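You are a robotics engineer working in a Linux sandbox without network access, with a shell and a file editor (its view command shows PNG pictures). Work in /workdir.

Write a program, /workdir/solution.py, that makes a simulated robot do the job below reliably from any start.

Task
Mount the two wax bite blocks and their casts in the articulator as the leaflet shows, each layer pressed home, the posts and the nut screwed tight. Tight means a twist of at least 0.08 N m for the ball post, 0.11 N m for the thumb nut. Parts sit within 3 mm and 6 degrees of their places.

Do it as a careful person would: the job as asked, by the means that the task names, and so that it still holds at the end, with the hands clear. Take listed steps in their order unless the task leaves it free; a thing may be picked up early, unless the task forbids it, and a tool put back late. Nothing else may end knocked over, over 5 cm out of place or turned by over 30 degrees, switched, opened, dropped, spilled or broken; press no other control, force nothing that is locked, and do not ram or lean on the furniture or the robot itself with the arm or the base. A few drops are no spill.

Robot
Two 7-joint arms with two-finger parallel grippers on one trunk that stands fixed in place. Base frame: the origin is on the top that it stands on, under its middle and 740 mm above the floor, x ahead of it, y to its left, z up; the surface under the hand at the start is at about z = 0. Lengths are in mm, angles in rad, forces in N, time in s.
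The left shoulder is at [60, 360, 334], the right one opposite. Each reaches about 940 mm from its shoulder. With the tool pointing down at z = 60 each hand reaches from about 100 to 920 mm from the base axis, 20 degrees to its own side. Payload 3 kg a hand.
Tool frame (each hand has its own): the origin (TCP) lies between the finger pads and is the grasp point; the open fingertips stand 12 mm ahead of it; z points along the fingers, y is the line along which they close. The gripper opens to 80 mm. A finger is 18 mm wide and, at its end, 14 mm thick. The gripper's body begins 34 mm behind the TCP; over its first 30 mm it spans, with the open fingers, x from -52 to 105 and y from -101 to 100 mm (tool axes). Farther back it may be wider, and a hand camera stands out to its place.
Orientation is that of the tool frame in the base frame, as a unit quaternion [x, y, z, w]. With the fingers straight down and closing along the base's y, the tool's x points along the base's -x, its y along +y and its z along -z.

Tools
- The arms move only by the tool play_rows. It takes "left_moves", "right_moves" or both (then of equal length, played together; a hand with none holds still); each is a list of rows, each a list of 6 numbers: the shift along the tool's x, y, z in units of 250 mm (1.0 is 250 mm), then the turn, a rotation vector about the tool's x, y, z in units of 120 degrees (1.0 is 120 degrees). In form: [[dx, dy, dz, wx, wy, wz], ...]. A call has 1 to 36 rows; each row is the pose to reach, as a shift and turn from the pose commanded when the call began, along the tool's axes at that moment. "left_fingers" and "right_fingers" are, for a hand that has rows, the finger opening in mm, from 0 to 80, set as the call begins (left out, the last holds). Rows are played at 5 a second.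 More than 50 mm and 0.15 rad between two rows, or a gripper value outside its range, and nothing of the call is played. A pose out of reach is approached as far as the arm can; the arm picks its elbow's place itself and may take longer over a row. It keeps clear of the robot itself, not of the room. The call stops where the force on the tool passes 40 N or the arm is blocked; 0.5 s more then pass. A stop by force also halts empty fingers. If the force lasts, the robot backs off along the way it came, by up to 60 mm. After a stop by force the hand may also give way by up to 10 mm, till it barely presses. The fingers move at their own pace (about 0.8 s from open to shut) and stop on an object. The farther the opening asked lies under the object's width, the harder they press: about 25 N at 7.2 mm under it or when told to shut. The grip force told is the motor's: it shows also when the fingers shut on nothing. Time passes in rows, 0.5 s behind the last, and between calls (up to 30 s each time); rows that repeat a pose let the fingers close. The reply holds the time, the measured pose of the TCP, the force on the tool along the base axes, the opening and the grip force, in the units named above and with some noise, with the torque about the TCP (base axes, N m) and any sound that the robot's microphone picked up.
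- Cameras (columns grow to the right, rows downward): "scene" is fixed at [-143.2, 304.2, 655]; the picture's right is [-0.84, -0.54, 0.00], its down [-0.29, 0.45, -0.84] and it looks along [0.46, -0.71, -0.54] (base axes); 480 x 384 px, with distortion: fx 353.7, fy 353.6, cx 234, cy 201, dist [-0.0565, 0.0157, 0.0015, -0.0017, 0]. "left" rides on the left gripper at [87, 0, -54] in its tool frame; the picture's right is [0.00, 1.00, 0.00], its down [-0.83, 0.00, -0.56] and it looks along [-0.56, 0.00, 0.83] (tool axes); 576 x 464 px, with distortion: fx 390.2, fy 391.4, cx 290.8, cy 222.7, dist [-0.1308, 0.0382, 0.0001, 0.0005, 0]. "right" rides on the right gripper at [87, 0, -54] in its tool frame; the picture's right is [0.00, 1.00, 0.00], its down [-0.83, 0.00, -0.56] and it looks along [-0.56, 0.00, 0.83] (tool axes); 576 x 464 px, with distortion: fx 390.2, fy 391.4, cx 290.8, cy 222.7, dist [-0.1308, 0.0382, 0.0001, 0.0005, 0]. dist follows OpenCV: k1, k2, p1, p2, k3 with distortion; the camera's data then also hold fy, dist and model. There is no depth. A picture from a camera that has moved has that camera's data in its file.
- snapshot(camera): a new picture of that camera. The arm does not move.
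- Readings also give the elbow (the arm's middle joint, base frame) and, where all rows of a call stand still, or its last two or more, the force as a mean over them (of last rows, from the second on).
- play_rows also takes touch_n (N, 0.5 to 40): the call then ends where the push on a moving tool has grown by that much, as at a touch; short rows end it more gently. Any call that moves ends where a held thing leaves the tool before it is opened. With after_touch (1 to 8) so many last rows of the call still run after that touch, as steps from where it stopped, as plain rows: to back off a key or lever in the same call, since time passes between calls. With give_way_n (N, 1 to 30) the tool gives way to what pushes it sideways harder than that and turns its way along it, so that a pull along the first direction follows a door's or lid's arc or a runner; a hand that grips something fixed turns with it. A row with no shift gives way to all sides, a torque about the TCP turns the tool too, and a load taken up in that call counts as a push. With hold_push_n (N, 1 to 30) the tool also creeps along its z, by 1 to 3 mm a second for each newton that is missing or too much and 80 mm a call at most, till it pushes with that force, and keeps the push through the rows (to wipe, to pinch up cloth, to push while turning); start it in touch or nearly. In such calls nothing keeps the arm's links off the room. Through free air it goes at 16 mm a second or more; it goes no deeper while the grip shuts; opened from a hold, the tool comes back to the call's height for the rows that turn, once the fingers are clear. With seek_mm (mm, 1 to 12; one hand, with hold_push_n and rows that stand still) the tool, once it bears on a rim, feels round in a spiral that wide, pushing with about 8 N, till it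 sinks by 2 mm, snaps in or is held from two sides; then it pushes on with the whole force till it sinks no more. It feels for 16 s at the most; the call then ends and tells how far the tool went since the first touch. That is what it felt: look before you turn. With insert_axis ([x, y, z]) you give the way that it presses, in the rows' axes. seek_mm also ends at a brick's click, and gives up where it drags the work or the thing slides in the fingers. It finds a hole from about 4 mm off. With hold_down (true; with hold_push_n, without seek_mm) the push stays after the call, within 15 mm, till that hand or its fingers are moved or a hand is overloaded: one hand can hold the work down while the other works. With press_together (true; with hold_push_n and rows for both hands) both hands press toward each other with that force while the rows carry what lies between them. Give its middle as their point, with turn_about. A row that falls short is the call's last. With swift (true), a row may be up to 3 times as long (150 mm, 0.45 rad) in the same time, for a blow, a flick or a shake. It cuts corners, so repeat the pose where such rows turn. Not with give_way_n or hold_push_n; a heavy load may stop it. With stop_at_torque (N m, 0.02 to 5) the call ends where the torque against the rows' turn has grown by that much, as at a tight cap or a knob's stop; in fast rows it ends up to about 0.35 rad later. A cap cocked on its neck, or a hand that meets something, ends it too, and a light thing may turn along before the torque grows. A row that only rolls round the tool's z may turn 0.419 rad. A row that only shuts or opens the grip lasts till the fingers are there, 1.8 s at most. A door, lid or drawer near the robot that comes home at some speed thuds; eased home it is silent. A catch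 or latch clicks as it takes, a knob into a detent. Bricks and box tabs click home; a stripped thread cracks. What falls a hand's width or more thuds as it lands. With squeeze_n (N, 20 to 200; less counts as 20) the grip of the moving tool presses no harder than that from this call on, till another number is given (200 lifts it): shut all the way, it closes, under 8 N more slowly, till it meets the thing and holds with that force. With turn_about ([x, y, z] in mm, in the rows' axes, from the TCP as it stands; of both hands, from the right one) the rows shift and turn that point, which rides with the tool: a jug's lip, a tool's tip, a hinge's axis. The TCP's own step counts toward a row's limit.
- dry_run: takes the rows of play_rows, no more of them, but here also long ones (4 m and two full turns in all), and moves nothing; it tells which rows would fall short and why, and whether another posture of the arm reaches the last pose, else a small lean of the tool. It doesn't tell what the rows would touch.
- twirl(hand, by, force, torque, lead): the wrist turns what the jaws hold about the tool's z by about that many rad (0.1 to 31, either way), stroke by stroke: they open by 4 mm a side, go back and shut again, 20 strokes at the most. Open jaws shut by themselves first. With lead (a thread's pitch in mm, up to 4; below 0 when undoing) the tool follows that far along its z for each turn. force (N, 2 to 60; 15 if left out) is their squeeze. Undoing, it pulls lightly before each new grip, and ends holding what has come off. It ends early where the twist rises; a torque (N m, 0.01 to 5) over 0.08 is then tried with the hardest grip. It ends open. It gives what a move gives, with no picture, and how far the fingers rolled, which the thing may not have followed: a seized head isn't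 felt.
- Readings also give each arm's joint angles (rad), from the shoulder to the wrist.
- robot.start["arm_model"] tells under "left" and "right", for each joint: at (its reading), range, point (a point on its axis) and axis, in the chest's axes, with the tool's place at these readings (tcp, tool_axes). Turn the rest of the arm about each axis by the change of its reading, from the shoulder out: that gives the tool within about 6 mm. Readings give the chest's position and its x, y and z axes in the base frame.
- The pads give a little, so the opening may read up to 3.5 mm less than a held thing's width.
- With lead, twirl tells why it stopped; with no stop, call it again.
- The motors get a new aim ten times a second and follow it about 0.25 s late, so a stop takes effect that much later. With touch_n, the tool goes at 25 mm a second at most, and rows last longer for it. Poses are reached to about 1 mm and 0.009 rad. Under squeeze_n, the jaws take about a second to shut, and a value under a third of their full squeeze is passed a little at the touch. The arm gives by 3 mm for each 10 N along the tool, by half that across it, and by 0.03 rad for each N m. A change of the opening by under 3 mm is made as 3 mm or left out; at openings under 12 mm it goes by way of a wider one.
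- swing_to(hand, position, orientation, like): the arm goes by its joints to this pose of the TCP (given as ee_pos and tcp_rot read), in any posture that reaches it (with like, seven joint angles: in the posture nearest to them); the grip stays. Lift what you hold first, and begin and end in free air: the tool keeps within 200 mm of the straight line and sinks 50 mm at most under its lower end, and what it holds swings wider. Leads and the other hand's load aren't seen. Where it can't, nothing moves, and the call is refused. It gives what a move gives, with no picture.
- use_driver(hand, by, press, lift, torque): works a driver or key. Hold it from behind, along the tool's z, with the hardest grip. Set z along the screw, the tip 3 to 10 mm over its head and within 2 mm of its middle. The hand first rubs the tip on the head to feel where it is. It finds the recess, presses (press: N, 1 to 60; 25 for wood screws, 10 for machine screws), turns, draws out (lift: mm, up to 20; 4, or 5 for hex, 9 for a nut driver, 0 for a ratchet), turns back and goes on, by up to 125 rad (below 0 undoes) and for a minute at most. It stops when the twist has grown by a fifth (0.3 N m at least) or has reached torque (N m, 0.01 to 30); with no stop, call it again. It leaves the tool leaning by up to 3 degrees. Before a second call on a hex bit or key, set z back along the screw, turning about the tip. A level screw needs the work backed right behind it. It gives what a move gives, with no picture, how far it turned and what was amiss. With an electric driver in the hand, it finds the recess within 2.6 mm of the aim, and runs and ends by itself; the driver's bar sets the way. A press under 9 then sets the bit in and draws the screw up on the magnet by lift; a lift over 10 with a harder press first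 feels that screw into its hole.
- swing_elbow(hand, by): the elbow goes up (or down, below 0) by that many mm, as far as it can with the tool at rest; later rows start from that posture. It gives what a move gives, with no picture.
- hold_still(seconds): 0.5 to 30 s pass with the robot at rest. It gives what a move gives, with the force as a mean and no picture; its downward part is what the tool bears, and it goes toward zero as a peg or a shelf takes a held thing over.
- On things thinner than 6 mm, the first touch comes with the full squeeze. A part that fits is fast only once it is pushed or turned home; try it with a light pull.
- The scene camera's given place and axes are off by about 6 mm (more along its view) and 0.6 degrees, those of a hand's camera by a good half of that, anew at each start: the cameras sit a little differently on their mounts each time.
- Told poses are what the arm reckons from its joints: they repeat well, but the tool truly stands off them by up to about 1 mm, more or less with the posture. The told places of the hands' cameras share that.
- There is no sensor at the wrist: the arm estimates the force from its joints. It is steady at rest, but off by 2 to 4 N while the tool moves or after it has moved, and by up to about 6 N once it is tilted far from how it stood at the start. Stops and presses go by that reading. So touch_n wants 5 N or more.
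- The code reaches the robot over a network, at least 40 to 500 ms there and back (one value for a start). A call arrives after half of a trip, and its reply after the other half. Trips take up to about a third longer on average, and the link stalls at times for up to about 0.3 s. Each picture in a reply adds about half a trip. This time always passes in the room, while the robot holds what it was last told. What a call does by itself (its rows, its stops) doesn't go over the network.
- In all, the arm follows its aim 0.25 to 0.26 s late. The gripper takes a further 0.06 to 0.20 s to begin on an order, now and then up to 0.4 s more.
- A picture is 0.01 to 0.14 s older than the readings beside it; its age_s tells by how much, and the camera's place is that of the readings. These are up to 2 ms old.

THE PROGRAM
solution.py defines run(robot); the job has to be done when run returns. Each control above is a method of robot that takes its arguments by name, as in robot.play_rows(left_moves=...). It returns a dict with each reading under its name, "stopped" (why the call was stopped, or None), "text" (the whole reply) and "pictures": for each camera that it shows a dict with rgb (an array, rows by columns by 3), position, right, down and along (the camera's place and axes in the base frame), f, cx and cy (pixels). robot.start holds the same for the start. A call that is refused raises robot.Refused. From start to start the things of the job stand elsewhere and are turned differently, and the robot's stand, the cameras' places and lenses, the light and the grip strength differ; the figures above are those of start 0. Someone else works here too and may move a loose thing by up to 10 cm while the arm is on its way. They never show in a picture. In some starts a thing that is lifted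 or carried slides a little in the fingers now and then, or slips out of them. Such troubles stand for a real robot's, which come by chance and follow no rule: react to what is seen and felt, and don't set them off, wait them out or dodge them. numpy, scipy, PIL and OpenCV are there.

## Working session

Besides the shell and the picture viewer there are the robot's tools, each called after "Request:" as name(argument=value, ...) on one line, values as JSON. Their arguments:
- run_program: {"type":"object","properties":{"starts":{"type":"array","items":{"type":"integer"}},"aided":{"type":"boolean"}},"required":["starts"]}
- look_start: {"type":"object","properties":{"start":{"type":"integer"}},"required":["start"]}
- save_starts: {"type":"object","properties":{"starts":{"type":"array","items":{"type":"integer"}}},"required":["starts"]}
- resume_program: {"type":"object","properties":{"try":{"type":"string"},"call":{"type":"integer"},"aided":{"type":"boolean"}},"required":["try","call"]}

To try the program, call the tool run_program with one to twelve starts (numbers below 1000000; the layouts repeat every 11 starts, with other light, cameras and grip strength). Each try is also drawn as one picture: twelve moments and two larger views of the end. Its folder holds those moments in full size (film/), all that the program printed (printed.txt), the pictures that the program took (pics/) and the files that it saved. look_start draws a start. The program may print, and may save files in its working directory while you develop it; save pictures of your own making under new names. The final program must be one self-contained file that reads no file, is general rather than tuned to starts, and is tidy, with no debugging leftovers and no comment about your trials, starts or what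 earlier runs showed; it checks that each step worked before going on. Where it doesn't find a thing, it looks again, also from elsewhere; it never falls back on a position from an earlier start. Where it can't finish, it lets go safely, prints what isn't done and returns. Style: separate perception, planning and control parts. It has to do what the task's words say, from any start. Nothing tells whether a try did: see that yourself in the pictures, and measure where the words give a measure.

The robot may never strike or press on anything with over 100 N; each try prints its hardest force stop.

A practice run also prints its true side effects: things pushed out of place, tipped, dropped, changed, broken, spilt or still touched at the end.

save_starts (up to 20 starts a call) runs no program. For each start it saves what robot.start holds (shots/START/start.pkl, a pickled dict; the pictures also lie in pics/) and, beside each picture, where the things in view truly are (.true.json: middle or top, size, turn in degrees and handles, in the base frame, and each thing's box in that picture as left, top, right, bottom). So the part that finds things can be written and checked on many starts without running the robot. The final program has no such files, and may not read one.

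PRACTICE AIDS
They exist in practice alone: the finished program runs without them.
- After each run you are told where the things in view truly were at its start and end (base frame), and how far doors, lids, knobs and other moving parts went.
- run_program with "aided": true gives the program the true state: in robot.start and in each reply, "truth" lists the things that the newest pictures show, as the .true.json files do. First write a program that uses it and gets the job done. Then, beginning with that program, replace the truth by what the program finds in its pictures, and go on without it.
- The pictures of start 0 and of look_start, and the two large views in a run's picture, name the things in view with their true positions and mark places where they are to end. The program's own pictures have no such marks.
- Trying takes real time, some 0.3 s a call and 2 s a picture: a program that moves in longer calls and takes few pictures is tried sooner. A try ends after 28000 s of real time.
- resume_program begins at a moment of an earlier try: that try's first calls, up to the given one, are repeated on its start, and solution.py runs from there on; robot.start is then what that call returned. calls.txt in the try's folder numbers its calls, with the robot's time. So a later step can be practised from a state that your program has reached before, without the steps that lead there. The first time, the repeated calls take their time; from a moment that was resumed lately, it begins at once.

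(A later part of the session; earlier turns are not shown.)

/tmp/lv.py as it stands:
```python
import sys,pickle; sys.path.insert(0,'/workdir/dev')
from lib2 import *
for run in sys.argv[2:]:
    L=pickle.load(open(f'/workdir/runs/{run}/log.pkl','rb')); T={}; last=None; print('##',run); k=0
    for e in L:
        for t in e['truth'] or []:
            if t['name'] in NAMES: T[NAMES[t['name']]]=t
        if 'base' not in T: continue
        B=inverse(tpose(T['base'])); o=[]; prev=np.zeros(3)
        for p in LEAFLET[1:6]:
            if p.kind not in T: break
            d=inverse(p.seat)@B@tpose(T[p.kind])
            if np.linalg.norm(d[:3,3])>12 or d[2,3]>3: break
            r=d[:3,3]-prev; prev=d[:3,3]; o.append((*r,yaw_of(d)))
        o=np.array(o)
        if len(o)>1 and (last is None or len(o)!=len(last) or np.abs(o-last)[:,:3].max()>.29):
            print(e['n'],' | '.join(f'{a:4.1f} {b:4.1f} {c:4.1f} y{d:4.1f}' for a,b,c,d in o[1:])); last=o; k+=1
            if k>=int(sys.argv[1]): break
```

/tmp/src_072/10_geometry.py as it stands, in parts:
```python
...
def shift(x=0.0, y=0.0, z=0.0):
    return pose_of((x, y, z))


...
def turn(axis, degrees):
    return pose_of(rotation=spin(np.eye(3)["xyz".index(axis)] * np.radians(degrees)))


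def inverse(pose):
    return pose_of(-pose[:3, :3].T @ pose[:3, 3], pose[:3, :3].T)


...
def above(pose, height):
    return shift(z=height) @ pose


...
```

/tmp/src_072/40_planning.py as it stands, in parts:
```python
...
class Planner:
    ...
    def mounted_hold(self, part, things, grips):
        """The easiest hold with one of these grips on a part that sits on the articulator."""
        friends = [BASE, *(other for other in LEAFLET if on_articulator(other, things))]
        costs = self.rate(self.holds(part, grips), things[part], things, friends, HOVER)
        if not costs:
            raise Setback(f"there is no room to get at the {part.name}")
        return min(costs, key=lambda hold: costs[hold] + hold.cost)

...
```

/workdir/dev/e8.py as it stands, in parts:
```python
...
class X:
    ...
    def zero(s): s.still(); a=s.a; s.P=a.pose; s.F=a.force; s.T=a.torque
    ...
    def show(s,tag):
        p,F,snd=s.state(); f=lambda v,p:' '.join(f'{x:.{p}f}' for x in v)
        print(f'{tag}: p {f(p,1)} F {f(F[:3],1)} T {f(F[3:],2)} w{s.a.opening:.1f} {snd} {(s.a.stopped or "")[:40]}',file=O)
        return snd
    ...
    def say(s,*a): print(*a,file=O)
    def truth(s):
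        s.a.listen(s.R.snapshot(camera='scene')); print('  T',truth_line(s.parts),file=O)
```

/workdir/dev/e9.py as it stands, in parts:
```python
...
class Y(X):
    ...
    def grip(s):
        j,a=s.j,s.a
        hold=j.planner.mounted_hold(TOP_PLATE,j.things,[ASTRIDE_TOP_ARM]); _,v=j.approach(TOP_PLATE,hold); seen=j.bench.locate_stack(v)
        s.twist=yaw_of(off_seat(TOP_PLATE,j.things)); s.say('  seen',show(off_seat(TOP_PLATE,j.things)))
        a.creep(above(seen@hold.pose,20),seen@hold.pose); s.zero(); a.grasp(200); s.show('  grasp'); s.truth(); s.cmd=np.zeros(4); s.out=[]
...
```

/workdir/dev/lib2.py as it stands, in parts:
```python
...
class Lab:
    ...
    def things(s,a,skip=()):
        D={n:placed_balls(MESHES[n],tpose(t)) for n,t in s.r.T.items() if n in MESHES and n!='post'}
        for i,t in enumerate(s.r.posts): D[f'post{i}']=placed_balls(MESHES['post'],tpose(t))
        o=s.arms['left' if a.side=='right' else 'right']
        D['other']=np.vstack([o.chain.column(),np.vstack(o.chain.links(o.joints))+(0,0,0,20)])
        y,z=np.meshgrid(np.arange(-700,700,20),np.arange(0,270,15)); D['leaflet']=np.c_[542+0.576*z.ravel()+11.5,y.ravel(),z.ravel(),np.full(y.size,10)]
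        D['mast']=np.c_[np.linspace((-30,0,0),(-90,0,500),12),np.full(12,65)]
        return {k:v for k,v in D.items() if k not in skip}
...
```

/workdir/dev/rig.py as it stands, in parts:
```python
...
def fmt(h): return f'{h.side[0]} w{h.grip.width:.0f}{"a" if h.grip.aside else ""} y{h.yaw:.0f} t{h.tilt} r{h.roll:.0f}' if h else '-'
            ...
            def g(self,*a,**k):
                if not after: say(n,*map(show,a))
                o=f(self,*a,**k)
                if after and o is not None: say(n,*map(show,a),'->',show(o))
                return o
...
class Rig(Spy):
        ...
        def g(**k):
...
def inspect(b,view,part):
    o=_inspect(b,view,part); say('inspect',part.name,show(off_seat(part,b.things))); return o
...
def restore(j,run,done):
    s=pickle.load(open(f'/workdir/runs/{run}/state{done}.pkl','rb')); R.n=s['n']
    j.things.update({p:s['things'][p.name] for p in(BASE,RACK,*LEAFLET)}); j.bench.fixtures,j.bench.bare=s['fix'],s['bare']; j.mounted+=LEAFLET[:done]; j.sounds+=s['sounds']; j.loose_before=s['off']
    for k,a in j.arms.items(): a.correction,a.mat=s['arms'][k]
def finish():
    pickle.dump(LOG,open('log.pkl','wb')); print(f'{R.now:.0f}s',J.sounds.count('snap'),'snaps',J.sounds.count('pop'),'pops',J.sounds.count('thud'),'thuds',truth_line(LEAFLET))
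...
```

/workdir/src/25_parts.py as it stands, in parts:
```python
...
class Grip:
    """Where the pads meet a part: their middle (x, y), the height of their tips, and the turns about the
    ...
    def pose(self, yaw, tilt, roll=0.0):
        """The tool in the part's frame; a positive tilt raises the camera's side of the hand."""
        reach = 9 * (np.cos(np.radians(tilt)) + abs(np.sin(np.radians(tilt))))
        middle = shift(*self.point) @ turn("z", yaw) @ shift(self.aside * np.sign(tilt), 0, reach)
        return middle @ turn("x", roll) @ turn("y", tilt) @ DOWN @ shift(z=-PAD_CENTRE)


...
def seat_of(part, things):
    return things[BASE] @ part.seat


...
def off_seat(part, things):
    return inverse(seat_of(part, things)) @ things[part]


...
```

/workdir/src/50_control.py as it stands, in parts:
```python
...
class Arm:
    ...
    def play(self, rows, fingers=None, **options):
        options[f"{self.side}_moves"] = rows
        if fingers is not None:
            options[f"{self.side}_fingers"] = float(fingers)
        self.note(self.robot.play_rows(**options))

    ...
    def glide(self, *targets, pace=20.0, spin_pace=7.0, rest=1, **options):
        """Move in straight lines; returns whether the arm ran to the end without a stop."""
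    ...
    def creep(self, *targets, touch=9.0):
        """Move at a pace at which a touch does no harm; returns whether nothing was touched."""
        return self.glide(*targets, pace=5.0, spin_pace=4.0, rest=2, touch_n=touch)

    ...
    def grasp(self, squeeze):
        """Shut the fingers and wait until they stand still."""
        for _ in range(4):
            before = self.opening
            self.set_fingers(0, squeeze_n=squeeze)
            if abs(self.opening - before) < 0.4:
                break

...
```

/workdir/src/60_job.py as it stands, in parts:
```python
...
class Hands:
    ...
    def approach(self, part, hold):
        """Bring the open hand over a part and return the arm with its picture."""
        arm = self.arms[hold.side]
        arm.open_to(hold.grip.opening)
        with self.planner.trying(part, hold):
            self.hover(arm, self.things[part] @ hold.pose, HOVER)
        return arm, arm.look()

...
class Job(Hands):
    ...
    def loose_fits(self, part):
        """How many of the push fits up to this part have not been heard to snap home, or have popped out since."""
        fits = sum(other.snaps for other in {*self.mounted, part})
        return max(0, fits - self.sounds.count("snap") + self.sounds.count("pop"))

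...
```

```bash
cd /workdir; sed -n '144,150p' runs/073_start66/calls.txt; cat > dev/e11.py <<'E'
from e8 import *
class W(X):
    """moves in the articulator's axes, by commanded offsets"""
    def __init__(s,robot,side,run,done,extra=[]):
        super().__init__(robot,side,LEAFLET[1:done]); j=s.j; restore(j,run,done); s.n=len(j.sounds); s.out=[]; s.B=j.things[BASE][:3,:3]; s.home()
    def home(s): s.zero(); s.cmd=np.zeros(3)
    def loose(s): return s.j.loose_fits(s.j.mounted[-1])
    def to(s,x=None,y=None,z=None,n=1,rest=2,**k):
        p=np.array([c if v is None else v for v,c in zip((x,y,z),s.cmd)],float); a=s.a; d=s.P[:3,:3].T@s.B@(p-s.cmd)
        rows=[[*map(float,d*(i+1)/n/250),0,0,0] for i in range(n)]; a.play(rows+rows[-1:]*rest,**k); s.cmd=p
        s.q=s.B.T@(a.pose[:3,3]-s.P[:3,3]); s.f=s.B.T@(a.force-s.F); snd=' '.join(s.j.sounds[s.n:]); s.n=len(s.j.sounds)
        if a.stopped: s.cmd=s.q.copy()
        lat=x is not None or y is not None
        s.out.append((f'<{s.q[0]:.1f},{s.q[1]:.1f}>' if lat else '')+f'{s.q[2]:.1f}:{s.f[2]:.0f}'+(f'({s.f[0]:.0f},{s.f[1]:.0f})' if lat or np.hypot(*s.f[:2])>2.5 else '')+(f' {snd.upper()}' if snd else '')+(' STOP' if a.stopped else '')); return snd
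    def flush(s,tag): s.say('  ',tag,' '.join(s.out),'| loose',s.loose()); s.out=[]
    def run_z(s,step,n,stop='',limit=99):
        for k in range(n):
            snd=s.to(z=s.cmd[2]+step)
            if (stop and stop in snd) or abs(s.f[2])>limit or s.a.stopped: return True
    def wait(s,n=2):
        for k in range(n): s.to(rest=5)
    def tips(s,part,grip,at=(0,0)):
        j=s.j; hold=j.planner.mounted_hold(part,j.things,[grip]); arm,v=j.approach(part,hold); s.a=arm; j.bench.inspect(v,part)
        tool=j.things[part]@shift(*at)@hold.pose; arm.creep(above(tool,20),above(tool,2)); s.home(); s.say('  tips',fmt(hold),show(off_seat(part,j.things)))
    def grab(s,part,grips=None):
        j=s.j; hold=j.planner.mounted_hold(part,j.things,grips or [g for g in part.grips if not g.rough]); arm,v=j.approach(part,hold); s.a=arm; seen=j.bench.inspect(v,part)
        arm.creep(above(seen@hold.pose,20),seen@hold.pose); s.home(); arm.grasp(part.squeeze); s.opening=hold.grip.opening; s.say('  grab',fmt(hold),show(off_seat(part,j.things)),arm.opening); s.to()
E
cat > solution.py <<'E'
import sys; sys.path.insert(0,'/workdir/dev')
from e11 import *
def run(robot):
    x=W(robot,'right','073_start66',3); a=x.a; P=LEAFLET[2]
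    x.run_z(.8,14,'pop'); x.wait(); x.flush('pull'); x.to(z=x.q[2]+1); x.run_z(-.5,30,'snap',14); x.flush('lower'); x.truth()
    if x.loose():
        x.to(z=15,n=8); x.to(z=3,n=6); x.run_z(-.5,20,'snap',14); x.flush('from high')
    x.to(z=0); x.run_z(-1.2,14,'pop',20); x.to(z=0,n=4); x.flush('press'); x.truth()
    for d in np.arange(.6,5,.6):
        if x.to(x=d): break
    x.wait(); x.flush('side'); 
    for d in np.arange(x.cmd[0]-.6,-1.3,-.6):
        if x.to(x=d) and not x.loose(): break
    x.to(x=0); x.run_z(-.8,12*x.loose(),'snap',14); x.to(z=0,n=2); x.flush('back'); x.truth()
    for d in np.arange(.6,5,.6):
        if x.to(y=-d): break
    x.to(y=0,fingers=24.); x.wait(); x.flush('side, let go'); x.truth()
    a.glide(above(a.pose,50)); x.tips(P,P.push); x.run_z(-1,16,'snap',25); x.to(z=0,n=4); x.flush('tips'); x.truth()
    finish()
E
```

```text
144 245.4 s play_rows
145 246.6 s play_rows
146 247.8 s play_rows
147 248.8 s play_rows
148 250.4 s play_rows
149 253.4 s play_rows
150 253.5 s snapshot
```

Request:
resume_program(try="073_start66", call=147, aided=true)

```text
start 66: the program ran to its end; ended at 328 s after 64 calls; force stops 0; side effects: none; picture: runs/074_start66/film.png
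truly, at the start (base frame, mm): articulator base middle [262.0, -453.0, 12.0], turned -86.0 degrees; articulator top arm middle [475.0, -462.0, 9.0], turned 0.0 degrees; incisal pin middle [269.0, -672.0, 69.0], turned -90.0 degrees; white-topped mounting plate middle [184.0, -316.0, 13.0], turned -89.0 degrees; horseshoe master cast middle [315.0, -329.0, 14.0], turned -90.0 degrees; horseshoe bite block middle [400.0, -329.0, 10.0], turned -84.0 degrees; palate bite block middle [238.0, -591.0, 10.0], turned -95.0 degrees; keyed master cast middle [336.0, -593.0, 13.0], turned -76.0 degrees; blue-topped mounting plate middle [434.0, -612.0, 19.0], turned -103.0 degrees; ball post middle [163.0, -673.0, 64.0], turned 90.0 degrees; ball post middle [218.0, -672.0, 64.0], turned 90.0 degrees; incisal table middle [155.0, -234.0, 7.0], turned 80.0 degrees; thumb nut middle [301.0, -236.0, 8.0], turned 99.0 degrees; flasking leaflet middle [642.0, 145.0, 133.0], turned -90.0 degrees; flask lid middle [490.0, -30.0, 6.0], turned -90.0 degrees; clamp spring middle [491.0, 90.0, 21.0], turned -90.0 degrees
truly, at the end (base frame, mm): articulator base middle [400.0, -453.0, 12.0], turned -92.0 degrees; articulator top arm middle [459.0, -282.0, 9.0], turned 0.0 degrees; incisal pin middle [269.0, -672.0, 69.0], turned -90.0 degrees; white-topped mounting plate middle [405.0, -454.0, 26.0], turned -92.0 degrees; horseshoe master cast middle [404.0, -453.0, 47.0], turned -92.0 degrees; horseshoe bite block middle [398.0, -453.0, 64.0], turned -91.0 degrees; palate bite block middle [238.0, -591.0, 10.0], turned -95.0 degrees; keyed master cast middle [336.0, -593.0, 13.0], turned -76.0 degrees; blue-topped mounting plate middle [434.0, -612.0, 19.0], turned -103.0 degrees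; ball post middle [163.0, -673.0, 64.0], turned 90.0 degrees; ball post middle [218.0, -672.0, 64.0], turned 90.0 degrees; incisal table middle [155.0, -234.0, 7.0], turned 80.0 degrees; thumb nut middle [301.0, -236.0, 8.0], turned 99.0 degrees; bite leaflet middle [642.0, -460.0, 133.0], turned -90.0 degrees; post holder middle [218.0, -672.0, 17.0], turned -90.0 degrees; knock-out disc middle [435.0, -170.0, 4.0], turned -90.0 degrees
327s 7 snaps 4 pops 0 thuds whip 1,0,0 y0 | horc -0,-0,0 y0 | horb 0,-1,0 y1 | palb 143,-156,-74 y-3 | keyc 142,-63,-87 y16 | blup 158,35,-108 y-11 | posp 175,-243,-7 | posp 275,-243,-7 | inct -210,-189,-13 | topa -175,48,-120 y92 | thun -213,-112,-136 | incp 223,-60,-20 t3
```

```bash
cd /workdir; cat runs/$(ls runs | tail -1)/x.txt | cut -c1-500
```

```text
   pull -0.1:-3 0.1:-7 3.0:1 POP 2.9:1 2.9:1 | loose 1
   lower 4.0:-0 4.0:0 4.0:-0 2.9:0 2.8:0 1.8:1 1.8:1 1.1:1 1.1:2 0.0:-1 SNAP | loose 0
  T horc -0,-0,0 y0 | horb 0,-0,-1 y0 t1
   press 0.0:-1 -0.1:-0 -0.4:5 -0.4:5 -0.5:9(-1,-3) -0.6:15(-1,-5) POP -0.5:-4 SNAP | loose 0
  T horc -0,-0,0 y0 | horb 0,-0,0 y0
   side <-0.1,0.1>-0.4:-4(-3,2) <-0.1,0.1>-0.4:-4(-3,2) <0.6,-0.3>-0.3:-3(-4,2) <1.8,-0.3>-0.2:-3(-4,0) <1.9,-0.3>-0.2:-3(-4,0) <3.3,-0.2>1.0:1(-2,-0) POP 1.0:1 1.0:1 | loose 1
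   back <3.0,-0.1>1.0:1(-1,-0) <2.9,-0.4>1.0:1(-0,-0) <2.1,-0.4>1.0:0(0,-0) <1.3,-0.2>0.9:-0(1,-0) <1.3,-0.2>1.0:-0(2,-0) <0.5,-0.5>1.1:0(3,0) <0.4,-0.5>1.1:1(3,0) <-0.6,-0.8>0.8:1(3,-0) <-0.1,0.2>1.1:1(0,-0) 0.6:2(3,-1) -0.3:2 SNAP -0.3:-2(3,0) | loose 0
  T horc -1,-0,0 y0 | horb -1,-1,0 y0
   side, let go <0.4,-1.3>0.7:-0(1,-0) POP <-0.6,-0.9>0.6:-0(0,-1) 0.6:-0 0.6:-0 | loose 1
  T horc -0,-0,0 y0 | horb 0,-1,1 y1
  tips r w0 y90 t0 r0 [-0.1  0.1  0.8  0.3  1.2]
   tips -1.1:0 -1.6:2 -2.1:2 -2.6:4 SNAP -0.4:0 | loose 0
  T horc -0,-0,0 y0 | horb 0,-1,0 y1
```

```bash
cd /workdir; cp runs/073_start66/state4.pkl /tmp/; cat > solution.py <<'E'
import sys; sys.path.insert(0,'/workdir/dev')
from e11 import *
def run(robot):
    x=W(robot,'right','073_start66',4); j=x.j; a=x.a; P=LEAFLET[4]; j.mounted.append(P); j.things[P]=seat_of(P,j.things); j.sounds+=['snap','pop']; x.n=len(j.sounds); x.parts=LEAFLET[1:5]
    def again(tag,f):
        if x.loose(): f(); x.flush(tag); x.truth()
    def lift(h,step,n,lim,dx=None,dy=None):
        x.to(z=h,n=4); x.wait(1)
        if dx is not None: x.to(x=dx,y=dy)
        if h>5: x.to(z=4,n=5)
        x.run_z(-step,n,'snap',lim)
    again('lift 3',lambda:lift(3,.5,14,5))
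    again('lift 30',lambda:lift(30,.5,16,5))
    for dx,dy in((0,1.3),(1.3,0),(0,-1.3),(-1.3,0),(0,2.4)):
        again(f'lift 3 at {dx},{dy}',lambda:lift(3,.7,10,5,dx,dy))
    again('hard',lambda:(lift(3,1.2,20,30,0,.6),x.to(z=0,n=4)))
    again('fast',lambda:(x.to(z=8,n=4),x.to(z=-4,n=1),x.to(z=0,n=2)))
    x.to(z=0); x.to(fingers=78.); x.wait(1); x.flush('let go'); a.glide(above(a.pose,50)); x.truth()
    for at,g in (((0,-18),Grip((0,0,21.3),ACROSS,0,14)),((0,0),Grip((0,0,21.3),ACROSS,0,0)),((20,5),Grip((0,0,21.3),ACROSS,0,0)),((-20,5),Grip((0,0,21.3),ACROSS,0,0)),((0,20),Grip((0,0,21.3),ACROSS,0,0))):
        again(f'tips {at}',lambda:(x.tips(P,g,at),x.run_z(-1.2,18,'snap',24),x.to(z=0,n=4),x.a.glide(above(x.a.pose,50))))
    finish()
E
```

```text
(no output)
```

Request:
resume_program(try="073_start66", call=216, aided=true)

```text
start 66: the program ran to its end; ended at 611 s after 210 calls; force stops 0; side effects: none; picture: runs/075_start66/film.png
truly, at the start (base frame, mm): articulator base middle [262.0, -453.0, 12.0], turned -86.0 degrees; articulator top arm middle [475.0, -462.0, 9.0], turned 0.0 degrees; incisal pin middle [269.0, -672.0, 69.0], turned -90.0 degrees; white-topped mounting plate middle [184.0, -316.0, 13.0], turned -89.0 degrees; horseshoe master cast middle [315.0, -329.0, 14.0], turned -90.0 degrees; horseshoe bite block middle [400.0, -329.0, 10.0], turned -84.0 degrees; palate bite block middle [238.0, -591.0, 10.0], turned -95.0 degrees; keyed master cast middle [336.0, -593.0, 13.0], turned -76.0 degrees; blue-topped mounting plate middle [434.0, -612.0, 19.0], turned -103.0 degrees; ball post middle [163.0, -673.0, 64.0], turned 90.0 degrees; ball post middle [218.0, -672.0, 64.0], turned 90.0 degrees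; incisal table middle [155.0, -234.0, 7.0], turned 80.0 degrees; thumb nut middle [301.0, -236.0, 8.0], turned 99.0 degrees; flasking leaflet middle [642.0, 145.0, 133.0], turned -90.0 degrees; flask lid middle [490.0, -30.0, 6.0], turned -90.0 degrees; clamp spring middle [491.0, 90.0, 21.0], turned -90.0 degrees
truly, at the end (base frame, mm): articulator base middle [401.0, -452.0, 12.0], turned -92.0 degrees; articulator top arm middle [459.0, -282.0, 9.0], turned 0.0 degrees; incisal pin middle [269.0, -672.0, 69.0], turned -90.0 degrees; white-topped mounting plate middle [406.0, -452.0, 26.0], turned -92.0 degrees; horseshoe master cast middle [405.0, -452.0, 47.0], turned -92.0 degrees; horseshoe bite block middle [401.0, -452.0, 63.0], turned -91.0 degrees; palate bite block middle [401.0, -452.0, 84.0], turned -91.0 degrees; keyed master cast middle [406.0, -453.0, 100.0], turned -91.0 degrees; blue-topped mounting plate middle [434.0, -612.0, 19.0], turned -103.0 degrees; ball post middle [163.0, -673.0, 64.0], turned 90.0 degrees; ball post middle [218.0, -672.0, 64.0], turned 90.0 degrees; incisal table middle [155.0, -234.0, 7.0], turned 80.0 degrees; thumb nut middle [301.0, -236.0, 8.0], turned 99.0 degrees; bite leaflet middle [642.0, -460.0, 133.0], turned -90.0 degrees; knock-out disc middle [435.0, -170.0, 4.0], turned -90.0 degrees; waxed lower denture middle [340.0, -171.0, 11.0], turned -84.0 degrees
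611s 5 snaps 1 pops 0 thuds whip -0,-0,0 y0 | horc -0,-0,0 y0 | horb 0,1,-1 y1 | palb 0,1,0 y1 | keyc 1,1,-0 y1 | blup 159,34,-108 y-11 | posp 176,-244,-7 | posp 276,-244,-7 | inct -209,-190,-13 | topa -174,47,-120 y92 | thun -212,-112,-136 | incp 224,-61,-20 t3
```

```bash
cd /workdir; cat runs/$(ls runs | tail -1)/x.txt | cut -c1-400
```

```text
   lift 3 1.8:-3 1.8:-3 1.8:-3 1.6:-2 1.1:-1 1.0:-1 -0.1:-2 -0.1:1 -0.1:0 -0.2:3 -0.2:3 -0.2:6(0,-3) | loose 1
  T horc -0,-0,0 y0 | horb 0,-1,-1 y1 | palb 0,-1,0 y1 | keyc -0,-0,-0 y1
   lift 30 29.1:-5 29.1:-5 2.6:-3 2.3:-2 2.3:-2 1.8:-2 1.8:-2 1.3:0 0.1:-3 0.1:-3 0.0:-0 0.0:-0 -0.1:3 -0.1:3 -0.1:6(0,-3) | loose 1
  T horc -0,-0,0 y0 | horb 0,-1,-1 y1 | palb 0,-1,0 y1 | keyc -0,-0,-0 y1
   lift 3 at 0,1.3 1.9:-4 2.0:-4 <-0.2,0.9>1.9:-4(-0,-1) 1.7:-3 1.3:-1 0.0:-4 0.0:-1 0.0:-1 -0.1:2 -0.1:5(-1,-3) | loose 1
  T horc -0,-0,0 y0 | horb 0,-0,-1 y1 | palb -1,-0,0 y1 | keyc -0,1,-0 y1
   lift 3 at 1.3,0 2.1:-4 2.1:-3 <0.8,0.4>1.7:-3(-1,1) 1.5:-2 1.0:-1 1.0:-1 0.1:1 0.1:1 0.0:4 0.0:4 0.0:7(-1,-3) | loose 1
  T horc -0,-0,0 y0 | horb 1,-1,-1 y1 | palb 1,-1,0 y1 | keyc 1,0,-0 y1
   lift 3 at 0,-1.3 1.7:-3 1.7:-3 <0.0,-1.4>2.0:-4(-1,3) 1.8:-4 1.4:-1(1,3) 0.2:-3 0.1:0 0.1:0 0.0:3 0.0:3 0.0:6(-1,-3) | loose 1
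  T horc -0,-0,0 y0 | horb -1,-2,-1 y1 | palb -1,-2,0 y1 | keyc -1,-2,-0 y1
   lift 3 at -1.3,0 1.8:-4 1.8:-4 <-1.0,-0.1>2.5:-4(1,1) 1.6:-2 1.6:-2 -0.1:-2 -0.1:0 -0.1:1 0.0:3 0.0:3 -0.1:5 -0.1:9(-1,-4) | loose 1
  T horc -0,-0,0 y0 | horb -1,-1,-1 y1 | palb -1,-1,0 y0 | keyc -1,-0,-0 y1
   lift 3 at 0,2.4 1.6:-3 1.6:-3 <0.1,1.5>1.5:-2(-0,-2) 1.5:-2 1.0:-0 1.0:-0 0.1:-3 0.1:-1 0.0:2 0.0:2 0.0:5 0.0:8(-1,-3) | loose 1
  T horc -0,-0,0 y0 | horb 0,1,-1 y1 t1 | palb 0,1,0 y0 t1 | keyc -0,2,-0 y1 t1
   hard 1.8:-3 1.9:-3 <-0.0,0.7>1.5:-2(-1,0) 1.1:0 0.0:-2 0.0:1 -0.1:3 -0.1:8 -0.1:12(-1,-4) -0.2:13(-1,-3) -0.4:16(-2,-4) -0.6:18(-4,-3) -0.7:20(-3,-2) -0.8:23(-4,-4) -1.8:24(-3,-4) -2.9:24(-3,-4) -3.9:24(-3,-4) -4.0:26(-3,-4) -4.2:31(-3,-6) -0.7:-4 | loose 1
  T horc -0,-0,0 y0 | horb -1,-3,2 y1 t3 | palb -1,-2,3 y1 t3 | keyc -0,-1,3 y1 t3
   fast 6.8:-4 -4.5:0 -1.5:-3 | loose 1
  T horc -0,-0,0 y0 | horb -1,-3,1 y1 t3 | palb -1,-2,2 y1 t3 | keyc -0,-1,2 y1 t3
   let go -1.5:-3 -1.5:-2 -1.5:-2 | loose 1
  T horc -0,-0,0 y0 | horb 0,-1,1 y1 | palb 0,-1,1 y1 | keyc -0,-0,2 y1
  tips r w0 y90 t0 r0 [-0.2 -0.4  1.1  0.9  0.6]
   tips (0, -18) -1.1:-1 -1.7:1 -3.0:0 -3.1:6 -3.1:9(0,-3) -3.1:11(-0,-4) -3.1:14(-0,-5) -3.1:17(-0,-6) -3.2:20(-1,-7) -3.2:26(-1,-9) -0.4:0 | loose 1
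  T horc -0,-0,0 y0 | horb 0,-0,-1 y1 | palb 0,-0,0 y1 | keyc -0,1,-0 y1
  tips r w0 y90 t0 r0 [-0.3  0.2 -0.6  0.8  0.4]
   tips (0, 0) -0.8:1 -2.1:1 -2.1:3 -2.1:9(-1,-3) -2.2:11(-1,-4) -2.2:14(-2,-5) -2.2:17(-2,-5) -2.3:20(-2,-6) -2.3:22(-2,-7) -2.3:28(-3,-9) 0.0:-0 | loose 1
  T horc -0,-0,0 y0 | horb 0,-0,-1 y1 | palb 0,-0,0 y1 | keyc -0,1,-0 y1
  tips r w0 y90 t0 r0 [-0.2  0.3 -0.6  0.8  0.4]
   tips (20, 5) 0.0:2 -0.1:5 -0.2:9 -0.2:12 -0.3:15(-3,-2) -0.3:17(-2,-1) -0.2:19(-2,-2) -0.1:24(-2,-3) -0.1:-1 | loose 1
  T horc -0,-0,0 y0 | horb 0,-0,-1 y1 | palb 0,1,0 y1 | keyc -0,1,-0 y1
  tips r w0 y90 t0 r0 [-0.2  0.3 -0.8  0.9  0.3]
   tips (-20, 5) 0.0:3 0.0:5 -0.2:10 -0.2:13 -0.2:16 -0.2:18 -0.2:20 -0.2:22 -0.3:26 -0.1:0 | loose 1
  T horc -0,-0,0 y0 | horb 0,1,-1 y1 | palb 0,1,0 y1 | keyc -0,1,-0 y1
  tips r w0 y90 t0 r0 [ 0.2  1.3 -0.4  0.7  0.4]
   tips (0, 20) -0.8:-0 -1.0:3 -1.0:6 -1.4:8 -1.4:10 -1.5:16 -1.5:18(-3,-1) -1.2:21(-3,-1) -1.2:23 -1.2:25 0.1:-1 | loose 1
  T horc -0,-0,0 y0 | horb 0,1,-1 y1 | palb 0,1,0 y1 | keyc 1,1,-0 y1
```

```bash
cd /workdir; for r in 073_start6{0,1,2,3,4,5,6,7} 043_start5{2,3,4,5,6,7,8,9}; do echo "$r $(sed -n '/===== horseshoe bite/,/===== blue/p' runs/$r/trace.txt | grep -E "press over|heard|put_on" | head -9 | awk '/put_on/{printf " || %s%s%s ", $4,$6,$7} /heard/{sub(/.*heard:/,""); printf "%s", $0} /press over/{printf " %s %s %s", $(NF-2), $(NF-1), $NF}')"; done | cut -c1-210; python /tmp/lv.py 5 073_start62 073_start63 073_start65
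```

```text
073_start60  || ly105t0  snap 4.4:2(1) 4.3:2(1) 3.5:2(1) || ly90t0  snap 4.0:3(1) 3.7:4(1) 3.1:4(1) || ly0t10  snap 4.9:2(2) 4.6:4(2) 4.0:7(3)
073_start61  || ly75t0  snap 4.6:0(1) 4.1:1(1) 3.0:-0(3) || ly270t0  snap 4.3:2(3) 4.3:2(3) 3.4:1(1) || ly270t0  snap 5.4:-1(1) 5.4:-1(1) 3.7:-0(2)
073_start62  || ly285t0  snap 3.4:6(1) 3.3:8(2) 2.6:10(3) || ly270t-20  snap 4.6:2(1) 4.5:2(1) 3.6:3(3) || ly0t10  snap 5.2:1(1) 4.8:2(1) 4.0:2(3)
073_start63  || ry105t0  snap 5.3:-0(2) 5.4:0(2) 4.1:1(3) || ry90t18  snap 3.7:1(0) 3.7:0(0) 2.8:1(3) || ry0t0  snap 5.5:-1(1) 5.2:-1(1) 4.2:-1(1)
073_start64  || ly75t0  snap 5.5:-0(1) 4.8:1(0) 3.6:-1(1) || ly0t-14  snap 4.3:1(2) 3.6:2(2) 2.7:3(2) || ly0t0  snap 4.8:3(1) 4.8:4(3) 3.5:3(3)
073_start65  || ly75t0  snap 4.6:-0(2) 4.0:-0(3) 3.5:-0(3) 5.8:-0(2) 4.6:1(2) 4.3:6(2) || ly0t-7  snap 4.8:-2(0) 4.2:-1(1) 3.5:-0(2) || ly90t0  snap
073_start66  || ry105t18  snap 4.6:0(1) 4.1:1(1) 3.1:1(3) || ry180t33  snap 3.2:0(1) 2.9:1(0) 2.4:2(1) || ry90t0  snap, pop 2.6:6(2) 2.6:9(3) 2.6:11(2)
073_start67  || ly255t0  snap 3.9:0(1) 3.9:0(1) 2.8:2(2) || ly270t-14  snap 4.7:1(1) 4.3:3(1) 3.5:2(1) || ly0t0  snap, pop 3.3:7(1) 3.3:10(2) 3.3:12(1)
043_start52  || ry105t0  snap 5.6:0(1) 4.4:2(1) 3.0:2(3) || ry90t18  pop 5.3:2(1) 4.9:4(2) 0.3:-4(2) || ry90t0  snap 5.7:-0(1) 5.0:1(1) 3.9:1(0)
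043_start53  || ly75t0  snap, pop 5.6:0(1) 5.0:2(1) 4.9:5(1) 10.9:23(2) 10.9:26(1) 10.9:30(0) 12.2:33(1) 12.2:34(3) 12.7:0(1) || ly0t-14  snap 6.0:1(2) 5.2:2(2) 4.8:5(4) || ly0t0 
043_start54  || ly75t0  snap 5.5:-0(1) 5.0:1(1) 3.4:-1(2) 4.0:-0(0) 3.8:3(0) 3.8:7(2) || ly0t-7  snap, pop 3.5:1(2) 3.4:5(2) 2.1:4(2) 10.9:26(1) 10.8:28(2) 10.8:31(0) 11.2:31(2) 11.2:33(1) 11.1:38(2)
043_start55  || ry105t10  snap 5.9:-0(2) 5.1:-1(0) 3.6:-0(3) || ry180t33  snap 3.7:-1(2) 2.6:0(2) 1.9:2(4) || ry90t0  snap 5.1:0(2) 4.3:1(1) 3.3:1(2)
043_start56  || ly75t0  snap 5.5:1(2) 4.3:1(2) 3.1:-0(2) || ly270t-14  snap, pop 5.5:1(1) 4.5:2(1) 2.9:2(1) snap || ly0t0  snap
043_start57  || ly75t0  snap 5.8:0(2) 4.8:0(2) 4.1:4(3) 3.1:2(1) 2.8:4(1) 2.7:7(2) || ly270t-14  snap 5.2:-1(1) 4.6:-0(0) 3.3:1(2) || ly305t0  snap
043_start58  || ly75t0  snap 5.2:-0(0) 4.5:1(0) 3.1:0(1) || ry180t47  snap 4.8:0(2) 3.5:-1(1) 2.3:1(2) || ly305t0  snap 5.7:0(2) 4.6:1(2) 3.5:2(3)
043_start59  || ry75t0  snap 4.3:1(2) 3.4:2(3) 2.2:2(3) || ry0t10  snap 4.6:1(3) 4.2:4(4) 4.1:6(2) || ry0t0  snap 5.3:1(1) 5.2:1(1) 3.7:3(2)
## 073_start62
124 -0.2 -0.2  0.0 y-1.0
185 -0.2 -0.2  0.0 y-1.0 |  0.0  0.0  0.0 y-1.0
215 -0.2 -0.2  0.0 y-1.0 |  0.0  0.0  0.0 y-1.0 |  0.2  1.2  0.7 y 0.0
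249 -0.2 -0.2  0.0 y-1.0 |  0.0  0.0  0.0 y-1.0 |  0.2  1.2  0.7 y 0.0 |  0.0 -1.0 -0.2 y 0.0
281 -0.2 -0.2  0.0 y-1.0 |  0.0  0.0  0.0 y-1.0 |  0.2  1.2  0.7 y 0.0 |  0.0 -0.0 -0.2 y 0.0
## 073_start63
148  0.8 -0.2  0.0 y-1.0
180  0.8 -0.2  0.0 y-1.0 |  0.0 -0.0  0.0 y 0.0
208  0.8 -0.2  0.0 y-1.0 |  0.0 -0.0  0.0 y 0.0 |  0.2  0.2  0.7 y 0.0
240  0.8 -0.2 -1.0 y-1.0 | -0.0 -2.0  1.0 y 0.0 |  0.2  1.2 -0.3 y 0.0 |  0.0 -0.0 -0.2 y 0.0
272 -0.1 -1.2 -1.0 y 0.0 |  1.0 -1.0  1.0 y 1.0 | -0.9  0.2 -0.3 y 0.0 |  0.0 -0.0 -0.2 y 0.0
## 073_start65
119  0.5 -1.2  0.0 y 0.0
170  0.5 -1.2  0.0 y 0.0 |  0.1  0.0 -0.0 y 3.0
201 -0.6 -0.3 -1.0 y 0.0 |  0.1  0.0  1.0 y 3.0 |  0.4  1.3 -0.3 y 0.0
236 -0.6 -0.3 -1.0 y 0.0 |  0.1  0.0  1.0 y 3.0 | -0.5  0.2 -0.3 y 0.0 | -0.1 -0.0 -0.2 y 0.0
305 -0.6 -0.3 -1.0 y 0.0 | -0.9 -0.1  1.0 y 2.0 |  0.5  0.3 -0.3 y 0.0 | -0.1 -0.0 -0.2 y 0.0
```

```bash
cd /workdir; f(){ sed -n "/===== $2/,/===== $3/p" runs/$1/trace.txt | grep -v "fit \|towards_\|mounted_hold\|take " | cut -c1-230 | head -$4; }; echo 53; f 043_start53 "horseshoe bite" palate 24; echo 54; f 043_start54 palate keyed 30; echo 56; f 043_start56 palate keyed 14; echo 52;  f 043_start52 palate keyed 14
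```

```text
53
[93 154s] ===== horseshoe bite block
[101 171s]    grasp w=9.6 f=40.9
[105 178s] put_on l w10 y75 t0 r0
[115 190s]    ! heard: snap, pop
[115 190s]    press over floor 8.2:0(0) 6.4:0(1) 5.6:0(1) 5.0:2(1) 4.9:5(1)
[116 191s] lower [ 298.  -180.8   75.4   -6.   179.2] -> 1.88
[119 196s] inspect horseshoe bite block [-0.3  0.4  1.3 -0.3  1.4]
[119 196s] push_home horseshoe bite block 29
[119 196s] push horseshoe bite block . -> l w0 y270 t0 r0
[123 203s] inspect horseshoe bite block [-0.1 -0.4 -0.6 -0.3  1.6]
[137 222s]    press over floor 14.4:0(0) 12.9:0(1) 12.2:2(0) 12.2:6(1) 12.1:9(1) 12.0:12(2) 11.9:15(2) 11.8:17(2) 10.9:16(0) 10.9:20(1) 10.9:23(2) 10.9:26(1) 10.9:30(0)
[139 225s] inspect horseshoe bite block [-0.2 -0.8 -1.6 -0.3  1.1]
[139 225s] push_home horseshoe bite block 36
[139 225s] push horseshoe bite block . -> l w0 y270 t0 r0
[142 226s] inspect horseshoe bite block [-0.4 -0.7 -1.7 -0.4  1.5]
[159 248s]    ! stopped in row 3 (left hand): the force on the tool passed its limit at 41 N (the readings are from after the stop); the commanded pose is now the measured one
[159 248s]    press over floor 15.0:-1(0) 13.5:-1(1) 12.1:-0(1) 12.0:4(1) 12.0:7(2) 12.2:10(2) 12.2:12(2) 12.2:17(4) 12.2:18(2) 12.2:22(0) 12.2:23(2) 12.2:28(0) 12.2:30(1) 12.2:33(1) 12.2:34(3) 12.7:0(1)
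[161 251s] inspect horseshoe bite block [-0.4 -1.  -1.9 -0.6  1.9]
[161 251s] TRUE whip -1,-0,0 y0 | horc -0,-1,0 y0 | horb 0,-1,0 y0 loose 1
[161 251s] ===== palate bite block
54
[116 230s] ===== palate bite block
[124 249s]    grasp w=58.4 f=37.9
[125 253s] set_down [140.  -90.    0.  -86.9   0. ] l w58 y0 t10 r0
[136 278s]    press over floor 6.5:-0(1) 5.3:0(1) 4.0:-0(0) 3.8:3(0) 3.8:7(2)
[146 300s]    grasp w=48.1 f=17.9
[150 308s] put_on l w51 y0 t-7 r0
[163 329s]    ! heard: snap, pop
[163 329s]    press over floor 8.2:-1(1) 7.2:0(1) 5.6:-1(2) 5.0:-1(1) 3.5:0(2) 3.5:1(2) 3.4:5(2) 2.1:4(2)
[164 330s] lower [ 281.5 -169.    91.9  -49.4  173.3] -> -0.89
[167 336s] inspect palate bite block [ 1.3 -0.3 -0.3  3.8  1.7]
[167 336s] push_home palate bite block 29
[167 336s] push palate bite block . -> l w0 y90 t0 r0
[171 344s] inspect palate bite block [ 0.4  0.6 -0.5  4.   0.6]
[186 369s]    press over floor 14.0:1(1) 13.0:1(1) 11.3:2(1) 11.2:3(0) 11.1:8(2) 11.1:10(3) 11.0:13(2) 11.0:15(3) 11.0:19(2) 10.9:20(0) 10.9:24(1) 10.9:26(1) 10.8:28(2) 10.8:31(0)
[188 372s] inspect palate bite block [-0.2  0.9 -0.8  2.9  0.7]
[188 372s] push_home palate bite block 36
[188 372s] push palate bite block . -> l w0 y270 t0 r0
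[191 379s] inspect palate bite block [ 0.6 -0.1 -0.2  3.8  0.3]
[208 407s]    press over floor 14.6:0(1) 12.9:2(1) 11.8:0(2) 11.6:3(1) 11.5:7(2) 11.5:10(3) 11.4:13(2) 11.4:15(2) 11.3:18(1) 11.3:20(1) 11.3:24(1) 11.3:26(2) 11.3:28(1) 11.2:31(2) 11.2:33(1) 11.1:38(2)
[210 410s] inspect palate bite block [ 0.8 -0.3 -0.2  4.   1. ]
[210 410s] TRUE whip -0,-1,-0 y0 | horc -1,-1,-0 y0 | horb -1,-1,-0 y0 | palb -1,-1,-0 y3 loose 1
[210 410s] ===== keyed cast
56
[113 205s] ===== palate bite block
[121 225s]    grasp w=61.4 f=19.2
[125 232s] put_on l w62 y270 t-14 r0
[135 245s]    ! heard: snap, pop
[135 245s]    press over floor 7.6:0(0) 6.8:0(1) 5.5:1(1) 4.5:2(1) 2.9:2(1)
[136 246s] lower [ 259.  -170.7   92.7 -171.1  168.2] -> -0.12
[137 248s]    ! heard: snap
[139 251s] inspect palate bite block [ 0.7 -0.2  0.1  1.1  1.1]
[139 251s] TRUE whip 1,0,-0 y0 | horc -0,-0,-0 y0 | horb 1,-0,-1 y0 | palb 1,-0,-0 y0 loose 0
[139 251s] ===== keyed cast
52
[143 271s] ===== palate bite block
[151 288s]    grasp w=62.4 f=20.5
[155 296s] put_on r w62 y90 t18 r0
[159 302s]    ! heard: pop
[166 311s]    ! stopped in row 3 (right hand): the held thing left the tool; the commanded pose is now the measured one
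[166 311s]    press over floor 7.7:0(0) 7.3:1(0) 7.1:2(0) 5.3:2(1) 4.9:4(2) 0.3:-4(2)
[167 312s] lower [ 402.9 -475.7   91.8   -2.1  159.9] -> -2.75
[170 317s] SETBACK the palate bite block is not where it was
[170 317s] come_clear
[171 321s] survey (white-topped plate, horseshoe cast, horseshoe bite block)
[186 341s] ===== palate bite block
[193 368s]    grasp w=62.9 f=16.6
[196 372s] put_on r w62 y90 t0 r0
[206 385s]    ! heard: snap
```

```bash
cd /workdir; cat >> dev/e11.py <<'E'
    def rot(s,axis,deg,about):
        """turn about a point given in the articulator's frame"""
        a=s.a; C=s.j.things[BASE]@shift(*about); goal=C@turn(axis,deg)@inverse(C)@a.pose
        a.play(a.rows([goal],5,1)+a.rows([goal],5,1)[-1:]*2); s.f=s.B.T@(a.force-s.F); d=s.B.T@a.pose[:3,:3]@s.P[:3,:3].T@s.B
        r=np.degrees(Rotation.from_matrix(d).as_rotvec()); snd=' '.join(s.j.sounds[s.n:]); s.n=len(s.j.sounds); q=s.B.T@(a.pose[:3,3]-s.P[:3,3])
        s.out.append(f'{axis}{r["xyz".index(axis)]:.1f}°z{q[2]:.1f}:{s.f[2]:.0f}'+(f' {snd.upper()}' if snd else '')+(' STOP' if a.stopped else '')); return snd
E
cat > solution.py <<'E'
import sys; sys.path.insert(0,'/workdir/dev')
from e11 import *
def run(robot):
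    x=W(robot,'right','073_start66',4); j=x.j; a=x.a; P=LEAFLET[4]; j.mounted.append(P); j.things[P]=seat_of(P,j.things); j.sounds+=['snap','pop']; x.n=len(j.sounds); x.parts=LEAFLET[1:5]
    def again(tag,f):
        if x.loose(): f(); x.flush(tag); x.truth()
    def rock(axis,sign,n):
        k=0
        while k<n and x.loose(): x.rot(axis,sign,(0,0,56)); k+=1
        x.truth()
        for _ in range(k): x.rot(axis,-sign,(0,0,56))
    for load in (4,12):
        if x.loose(): x.run_z(-.8,12,'snap',load)
        for axis in 'xy':
            for sign in (1,-1): again(f'rock {load} {axis}{sign}',lambda:rock(axis,sign,4))
    for sign in (1,-1): again(f'twist {sign}',lambda:rock('z',2*sign,6))
    x.to(z=0); x.to(fingers=78.); x.wait(1); x.flush('let go'); a.glide(above(a.pose,50)); x.truth()
    if x.loose():
        x.tips(P,P.push)
        for up,depth,n in ((6,5,2),(6,5,1),(15,6,1),(30,7,1)):
            again(f'tap {up} {depth} {n}',lambda:(x.to(z=up,n=3),x.to(z=-depth,n=n),x.to(z=2,n=2)))
    finish()
E
```

```text
(no output)
```

Request:
resume_program(try="073_start66", call=216, aided=true)

```text
start 66: the program ran to its end; ended at 516 s after 144 calls; force stops 2, the hardest at 93 N; side effects: none; picture: runs/076_start66/film.png
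truly, at the start (base frame, mm): articulator base middle [262.0, -453.0, 12.0], turned -86.0 degrees; articulator top arm middle [475.0, -462.0, 9.0], turned 0.0 degrees; incisal pin middle [269.0, -672.0, 69.0], turned -90.0 degrees; white-topped mounting plate middle [184.0, -316.0, 13.0], turned -89.0 degrees; horseshoe master cast middle [315.0, -329.0, 14.0], turned -90.0 degrees; horseshoe bite block middle [400.0, -329.0, 10.0], turned -84.0 degrees; palate bite block middle [238.0, -591.0, 10.0], turned -95.0 degrees; keyed master cast middle [336.0, -593.0, 13.0], turned -76.0 degrees; blue-topped mounting plate middle [434.0, -612.0, 19.0], turned -103.0 degrees; ball post middle [163.0, -673.0, 64.0], turned 90.0 degrees; ball post middle [218.0, -672.0, 64.0], turned 90.0 degrees; incisal table middle [155.0, -234.0, 7.0], turned 80.0 degrees; thumb nut middle [301.0, -236.0, 8.0], turned 99.0 degrees; flasking leaflet middle [642.0, 145.0, 133.0], turned -90.0 degrees; flask lid middle [490.0, -30.0, 6.0], turned -90.0 degrees; clamp spring middle [491.0, 90.0, 21.0], turned -90.0 degrees
truly, at the end (base frame, mm): articulator base middle [401.0, -452.0, 12.0], turned -92.0 degrees; articulator top arm middle [459.0, -282.0, 9.0], turned 0.0 degrees; incisal pin middle [269.0, -672.0, 69.0], turned -90.0 degrees; white-topped mounting plate middle [406.0, -452.0, 26.0], turned -92.0 degrees; horseshoe master cast middle [405.0, -452.0, 47.0], turned -92.0 degrees; horseshoe bite block middle [399.0, -452.0, 63.0], turned -91.0 degrees; palate bite block middle [399.0, -452.0, 84.0], turned -91.0 degrees; keyed master cast middle [405.0, -452.0, 100.0], turned -91.0 degrees; blue-topped mounting plate middle [434.0, -612.0, 19.0], turned -103.0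 degrees; ball post middle [163.0, -673.0, 64.0], turned 90.0 degrees; ball post middle [218.0, -672.0, 64.0], turned 90.0 degrees; incisal table middle [155.0, -234.0, 7.0], turned 80.0 degrees; thumb nut middle [301.0, -236.0, 8.0], turned 99.0 degrees; bite leaflet middle [642.0, -460.0, 133.0], turned -90.0 degrees; post holder middle [218.0, -672.0, 17.0], turned -90.0 degrees; knock-out disc middle [435.0, -170.0, 4.0], turned -90.0 degrees
516s 7 snaps 3 pops 0 thuds whip -0,-0,0 y0 | horc -0,-0,0 y0 | horb 0,-1,-1 y1 | palb 0,-1,0 y1 | keyc -0,-0,-0 y1 | blup 159,34,-108 y-11 | posp 176,-244,-7 | posp 276,-244,-7 | inct -209,-190,-13 | topa -174,47,-120 y92 | thun -212,-112,-136 | incp 224,-61,-20 t3
```

```bash
cd /workdir; cat runs/$(ls runs | tail -1)/x.txt | cut -c1-300 | sed 's/horc[^|]*| //; s/| palb[^|]*//'
```

```text
  T horb 0,-2,-1 y1 t2 | keyc -0,-2,-0 y1 t2
   rock 4 x1 0.0:-0 -0.1:3 -0.1:5 x0.9°z0.0:5 x1.8°z0.2:6 x3.0°z0.4:7 x4.0°z0.6:7 x2.9°z0.1:6 x2.1°z-0.2:5 x1.1°z-0.2:6 x0.2°z-0.3:5 | loose 1
  T horb 0,-2,-1 y1 t2 | keyc -0,-0,-0 y1 t2
  T horb 0,-1,-1 y1 t6 | keyc -0,3,-1 y1 t6
   rock 4 x-1 x-0.7°z-0.1:5 x-2.1°z0.2:6 x-3.0°z0.3:8 x-3.9°z0.1:9 x-3.0°z0.2:7 x-2.2°z-0.1:8 x-0.7°z0.0:6 x0.1°z-0.1:5 | loose 1
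  T horb -1,-2,-1 y0 t2 | keyc -1,-0,-0 y0 t2
  T horb 1,-1,-1 y0 t3 | keyc 3,1,-1 y0 t4
   rock 4 y1 y0.6°z-0.1:6 y1.6°z0.2:7 POP y2.4°z0.7:8 y3.4°z1.4:8 y2.4°z0.7:6 y1.8°z0.6:6 y0.7°z-0.2:6 SNAP y0.4°z-0.3:5 | loose 1
  T horb 0,-1,-1 y1 t2 | keyc -0,-0,-0 y1 t2
  T horb -1,-1,-1 y1 t4 | keyc -3,1,-1 y1 t4
   rock 4 y-1 y-0.5°z0.2:6 y-1.6°z0.7:7 y-2.5°z1.1:9 y-3.3°z1.4:10 y-2.6°z1.4:10 y-1.7°z0.6:8 y-0.7°z0.0:6 y0.1°z-0.2:4 | loose 1
  T horb -1,-2,-1 y0 t2 | keyc -0,-0,-0 y0 t2
  T horb -1,-2,-1 y0 | keyc -1,-1,-0 y0
   rock 12 x1 -0.2:5 -0.3:8 -0.3:10 -0.3:13(2,-2) x0.9°z-0.3:14 x1.8°z-0.6:13 x2.9°z-0.7:13 x3.9°z-0.7:10 x3.4°z-0.8:8 x2.6°z-0.8:9 x1.5°z-0.6:12 x0.5°z-0.8:13 | loose 1
  T horb -1,-1,-1 y1 t3 | keyc -0,1,-1 y1 t3
  T horb -1,-0,-1 y1 t7 | keyc -0,5,-2 y1 t7
   rock 12 x-1 x-0.7°z-0.3:13 x-1.6°z-0.3:16 x-2.5°z-0.3:15 x-3.6°z-0.3:14 x-2.9°z-0.2:15 x-1.6°z-0.5:16 x-0.6°z-0.5:12 x0.2°z-0.5:13 | loose 1
  T horb -1,-1,-1 y1 t3 | keyc -1,1,-1 y1 t3
  T horb 1,-1,-1 y1 t4 | keyc 3,1,-1 y1 t4
   rock 12 y1 y0.5°z-0.5:13 y1.6°z0.0:14 POP y2.3°z0.2:15 y3.4°z0.5:16 y2.6°z-0.2:14 y2.0°z-0.3:11 y1.0°z-0.4:12 y0.5°z-1.0:8 SNAP | loose 1
  T horb 0,-1,-1 y1 t3 | keyc -0,1,-1 y1 t3
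  T horb -1,-1,-1 y1 t4 | keyc -3,1,-1 y1 t4
   rock 12 y-1 y-0.3°z-0.8:12 y-1.4°z-0.6:13 y-2.3°z-0.3:13 y-3.4°z-0.2:14 y-2.5°z-0.4:14 y-1.7°z-1.0:12 y-0.9°z-1.6:10 y-0.3°z-1.6:10 | loose 1
  T horb -1,-1,-1 y1 t3 | keyc -1,1,-1 y1 t3
  T horb 3,-1,-1 y12 t3 | keyc 2,1,-1 y12 t3
   twist 1 z1.7°z-1.6:10 z3.6°z-1.7:10 z5.8°z-1.7:9 z7.7°z-1.7:9 z9.3°z-1.8:10 z11.4°z-1.8:10 z10.1°z-1.8:10 z8.4°z-1.8:11 z6.2°z-1.8:11 z4.2°z-1.8:10 z2.3°z-1.9:9 z0.3°z-1.9:7 | loose 1
  T horb -1,-1,-1 y1 t2 | keyc -1,1,-0 y1 t2
  T horb -3,-0,-1 y-11 t2 | keyc -1,1,-1 y-11 t2
   twist -1 z-1.7°z-1.9:7 z-3.8°z-2.0:8 z-5.7°z-1.9:8 z-7.9°z-1.7:9 z-9.5°z-1.6:7 z-11.6°z-1.6:8 z-10.2°z-1.6:11 z-8.0°z-1.7:8 z-6.2°z-1.7:8 z-4.2°z-1.7:8 z-2.4°z-1.7:8 z-0.5°z-1.7:7 | loose 1
  T horb 1,-2,-1 y0 t2 | keyc 1,0,-1 y0 t2
   let go -0.7:-2 -0.7:-2 -0.7:-3 | loose 1
  T horb 0,-0,1 y1 | keyc -0,-0,2 y1
  tips r w0 y90 t0 r0 [-0.3 -0.2  1.   1.4  0.6]
   tap 6 5 2 6.0:-2 -3.9:3 2.0:-2 | loose 1
  T horb 0,-0,-1 y1 | keyc -0,-0,-0 y1
   tap 6 5 1 6.0:-1 -3.7:3 1.5:-2 | loose 1
  T horb 0,-0,-1 y1 | keyc -0,-0,-0 y1
   tap 15 6 1 14.9:-1 -3.7:-1 STOP 2.0:-2 | loose 1
  T horb 0,-0,-1 y1 | keyc -0,-0,-0 y1
   tap 30 7 1 29.8:-2 -3.7:-1 STOP 1.5:-2 | loose 1
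  T horb 0,-1,-1 y1 | keyc -0,-0,-0 y1
```

```bash
cd /workdir; cat > solution.py <<'E'
import sys; sys.path.insert(0,'/workdir/dev')
from e11 import *
def run(robot):
    x=W(robot,'right','073_start66',4); j=x.j; a=x.a; P=LEAFLET[4]; j.mounted.append(P); j.things[P]=seat_of(P,j.things); j.sounds+=['snap','pop']; x.n=len(j.sounds); x.parts=LEAFLET[1:5]
    for k,(at,step) in enumerate((((0,0),.4),((0,-6),.4),((0,5),.4))):
        if k: x.grab(P)
        x.to(z=3.5,n=3); x.to(fingers=78.); x.wait(1); x.flush('let go'); a.glide(above(a.pose,50)); x.truth()
        x.tips(P,P.push,at); x.run_z(-step,24,'snap',8); x.truth(); x.to(z=0,n=4); x.flush('press'); x.truth(); a.glide(above(a.pose,50))
        if not x.loose(): break
    finish()
E
```

```text
(no output)
```

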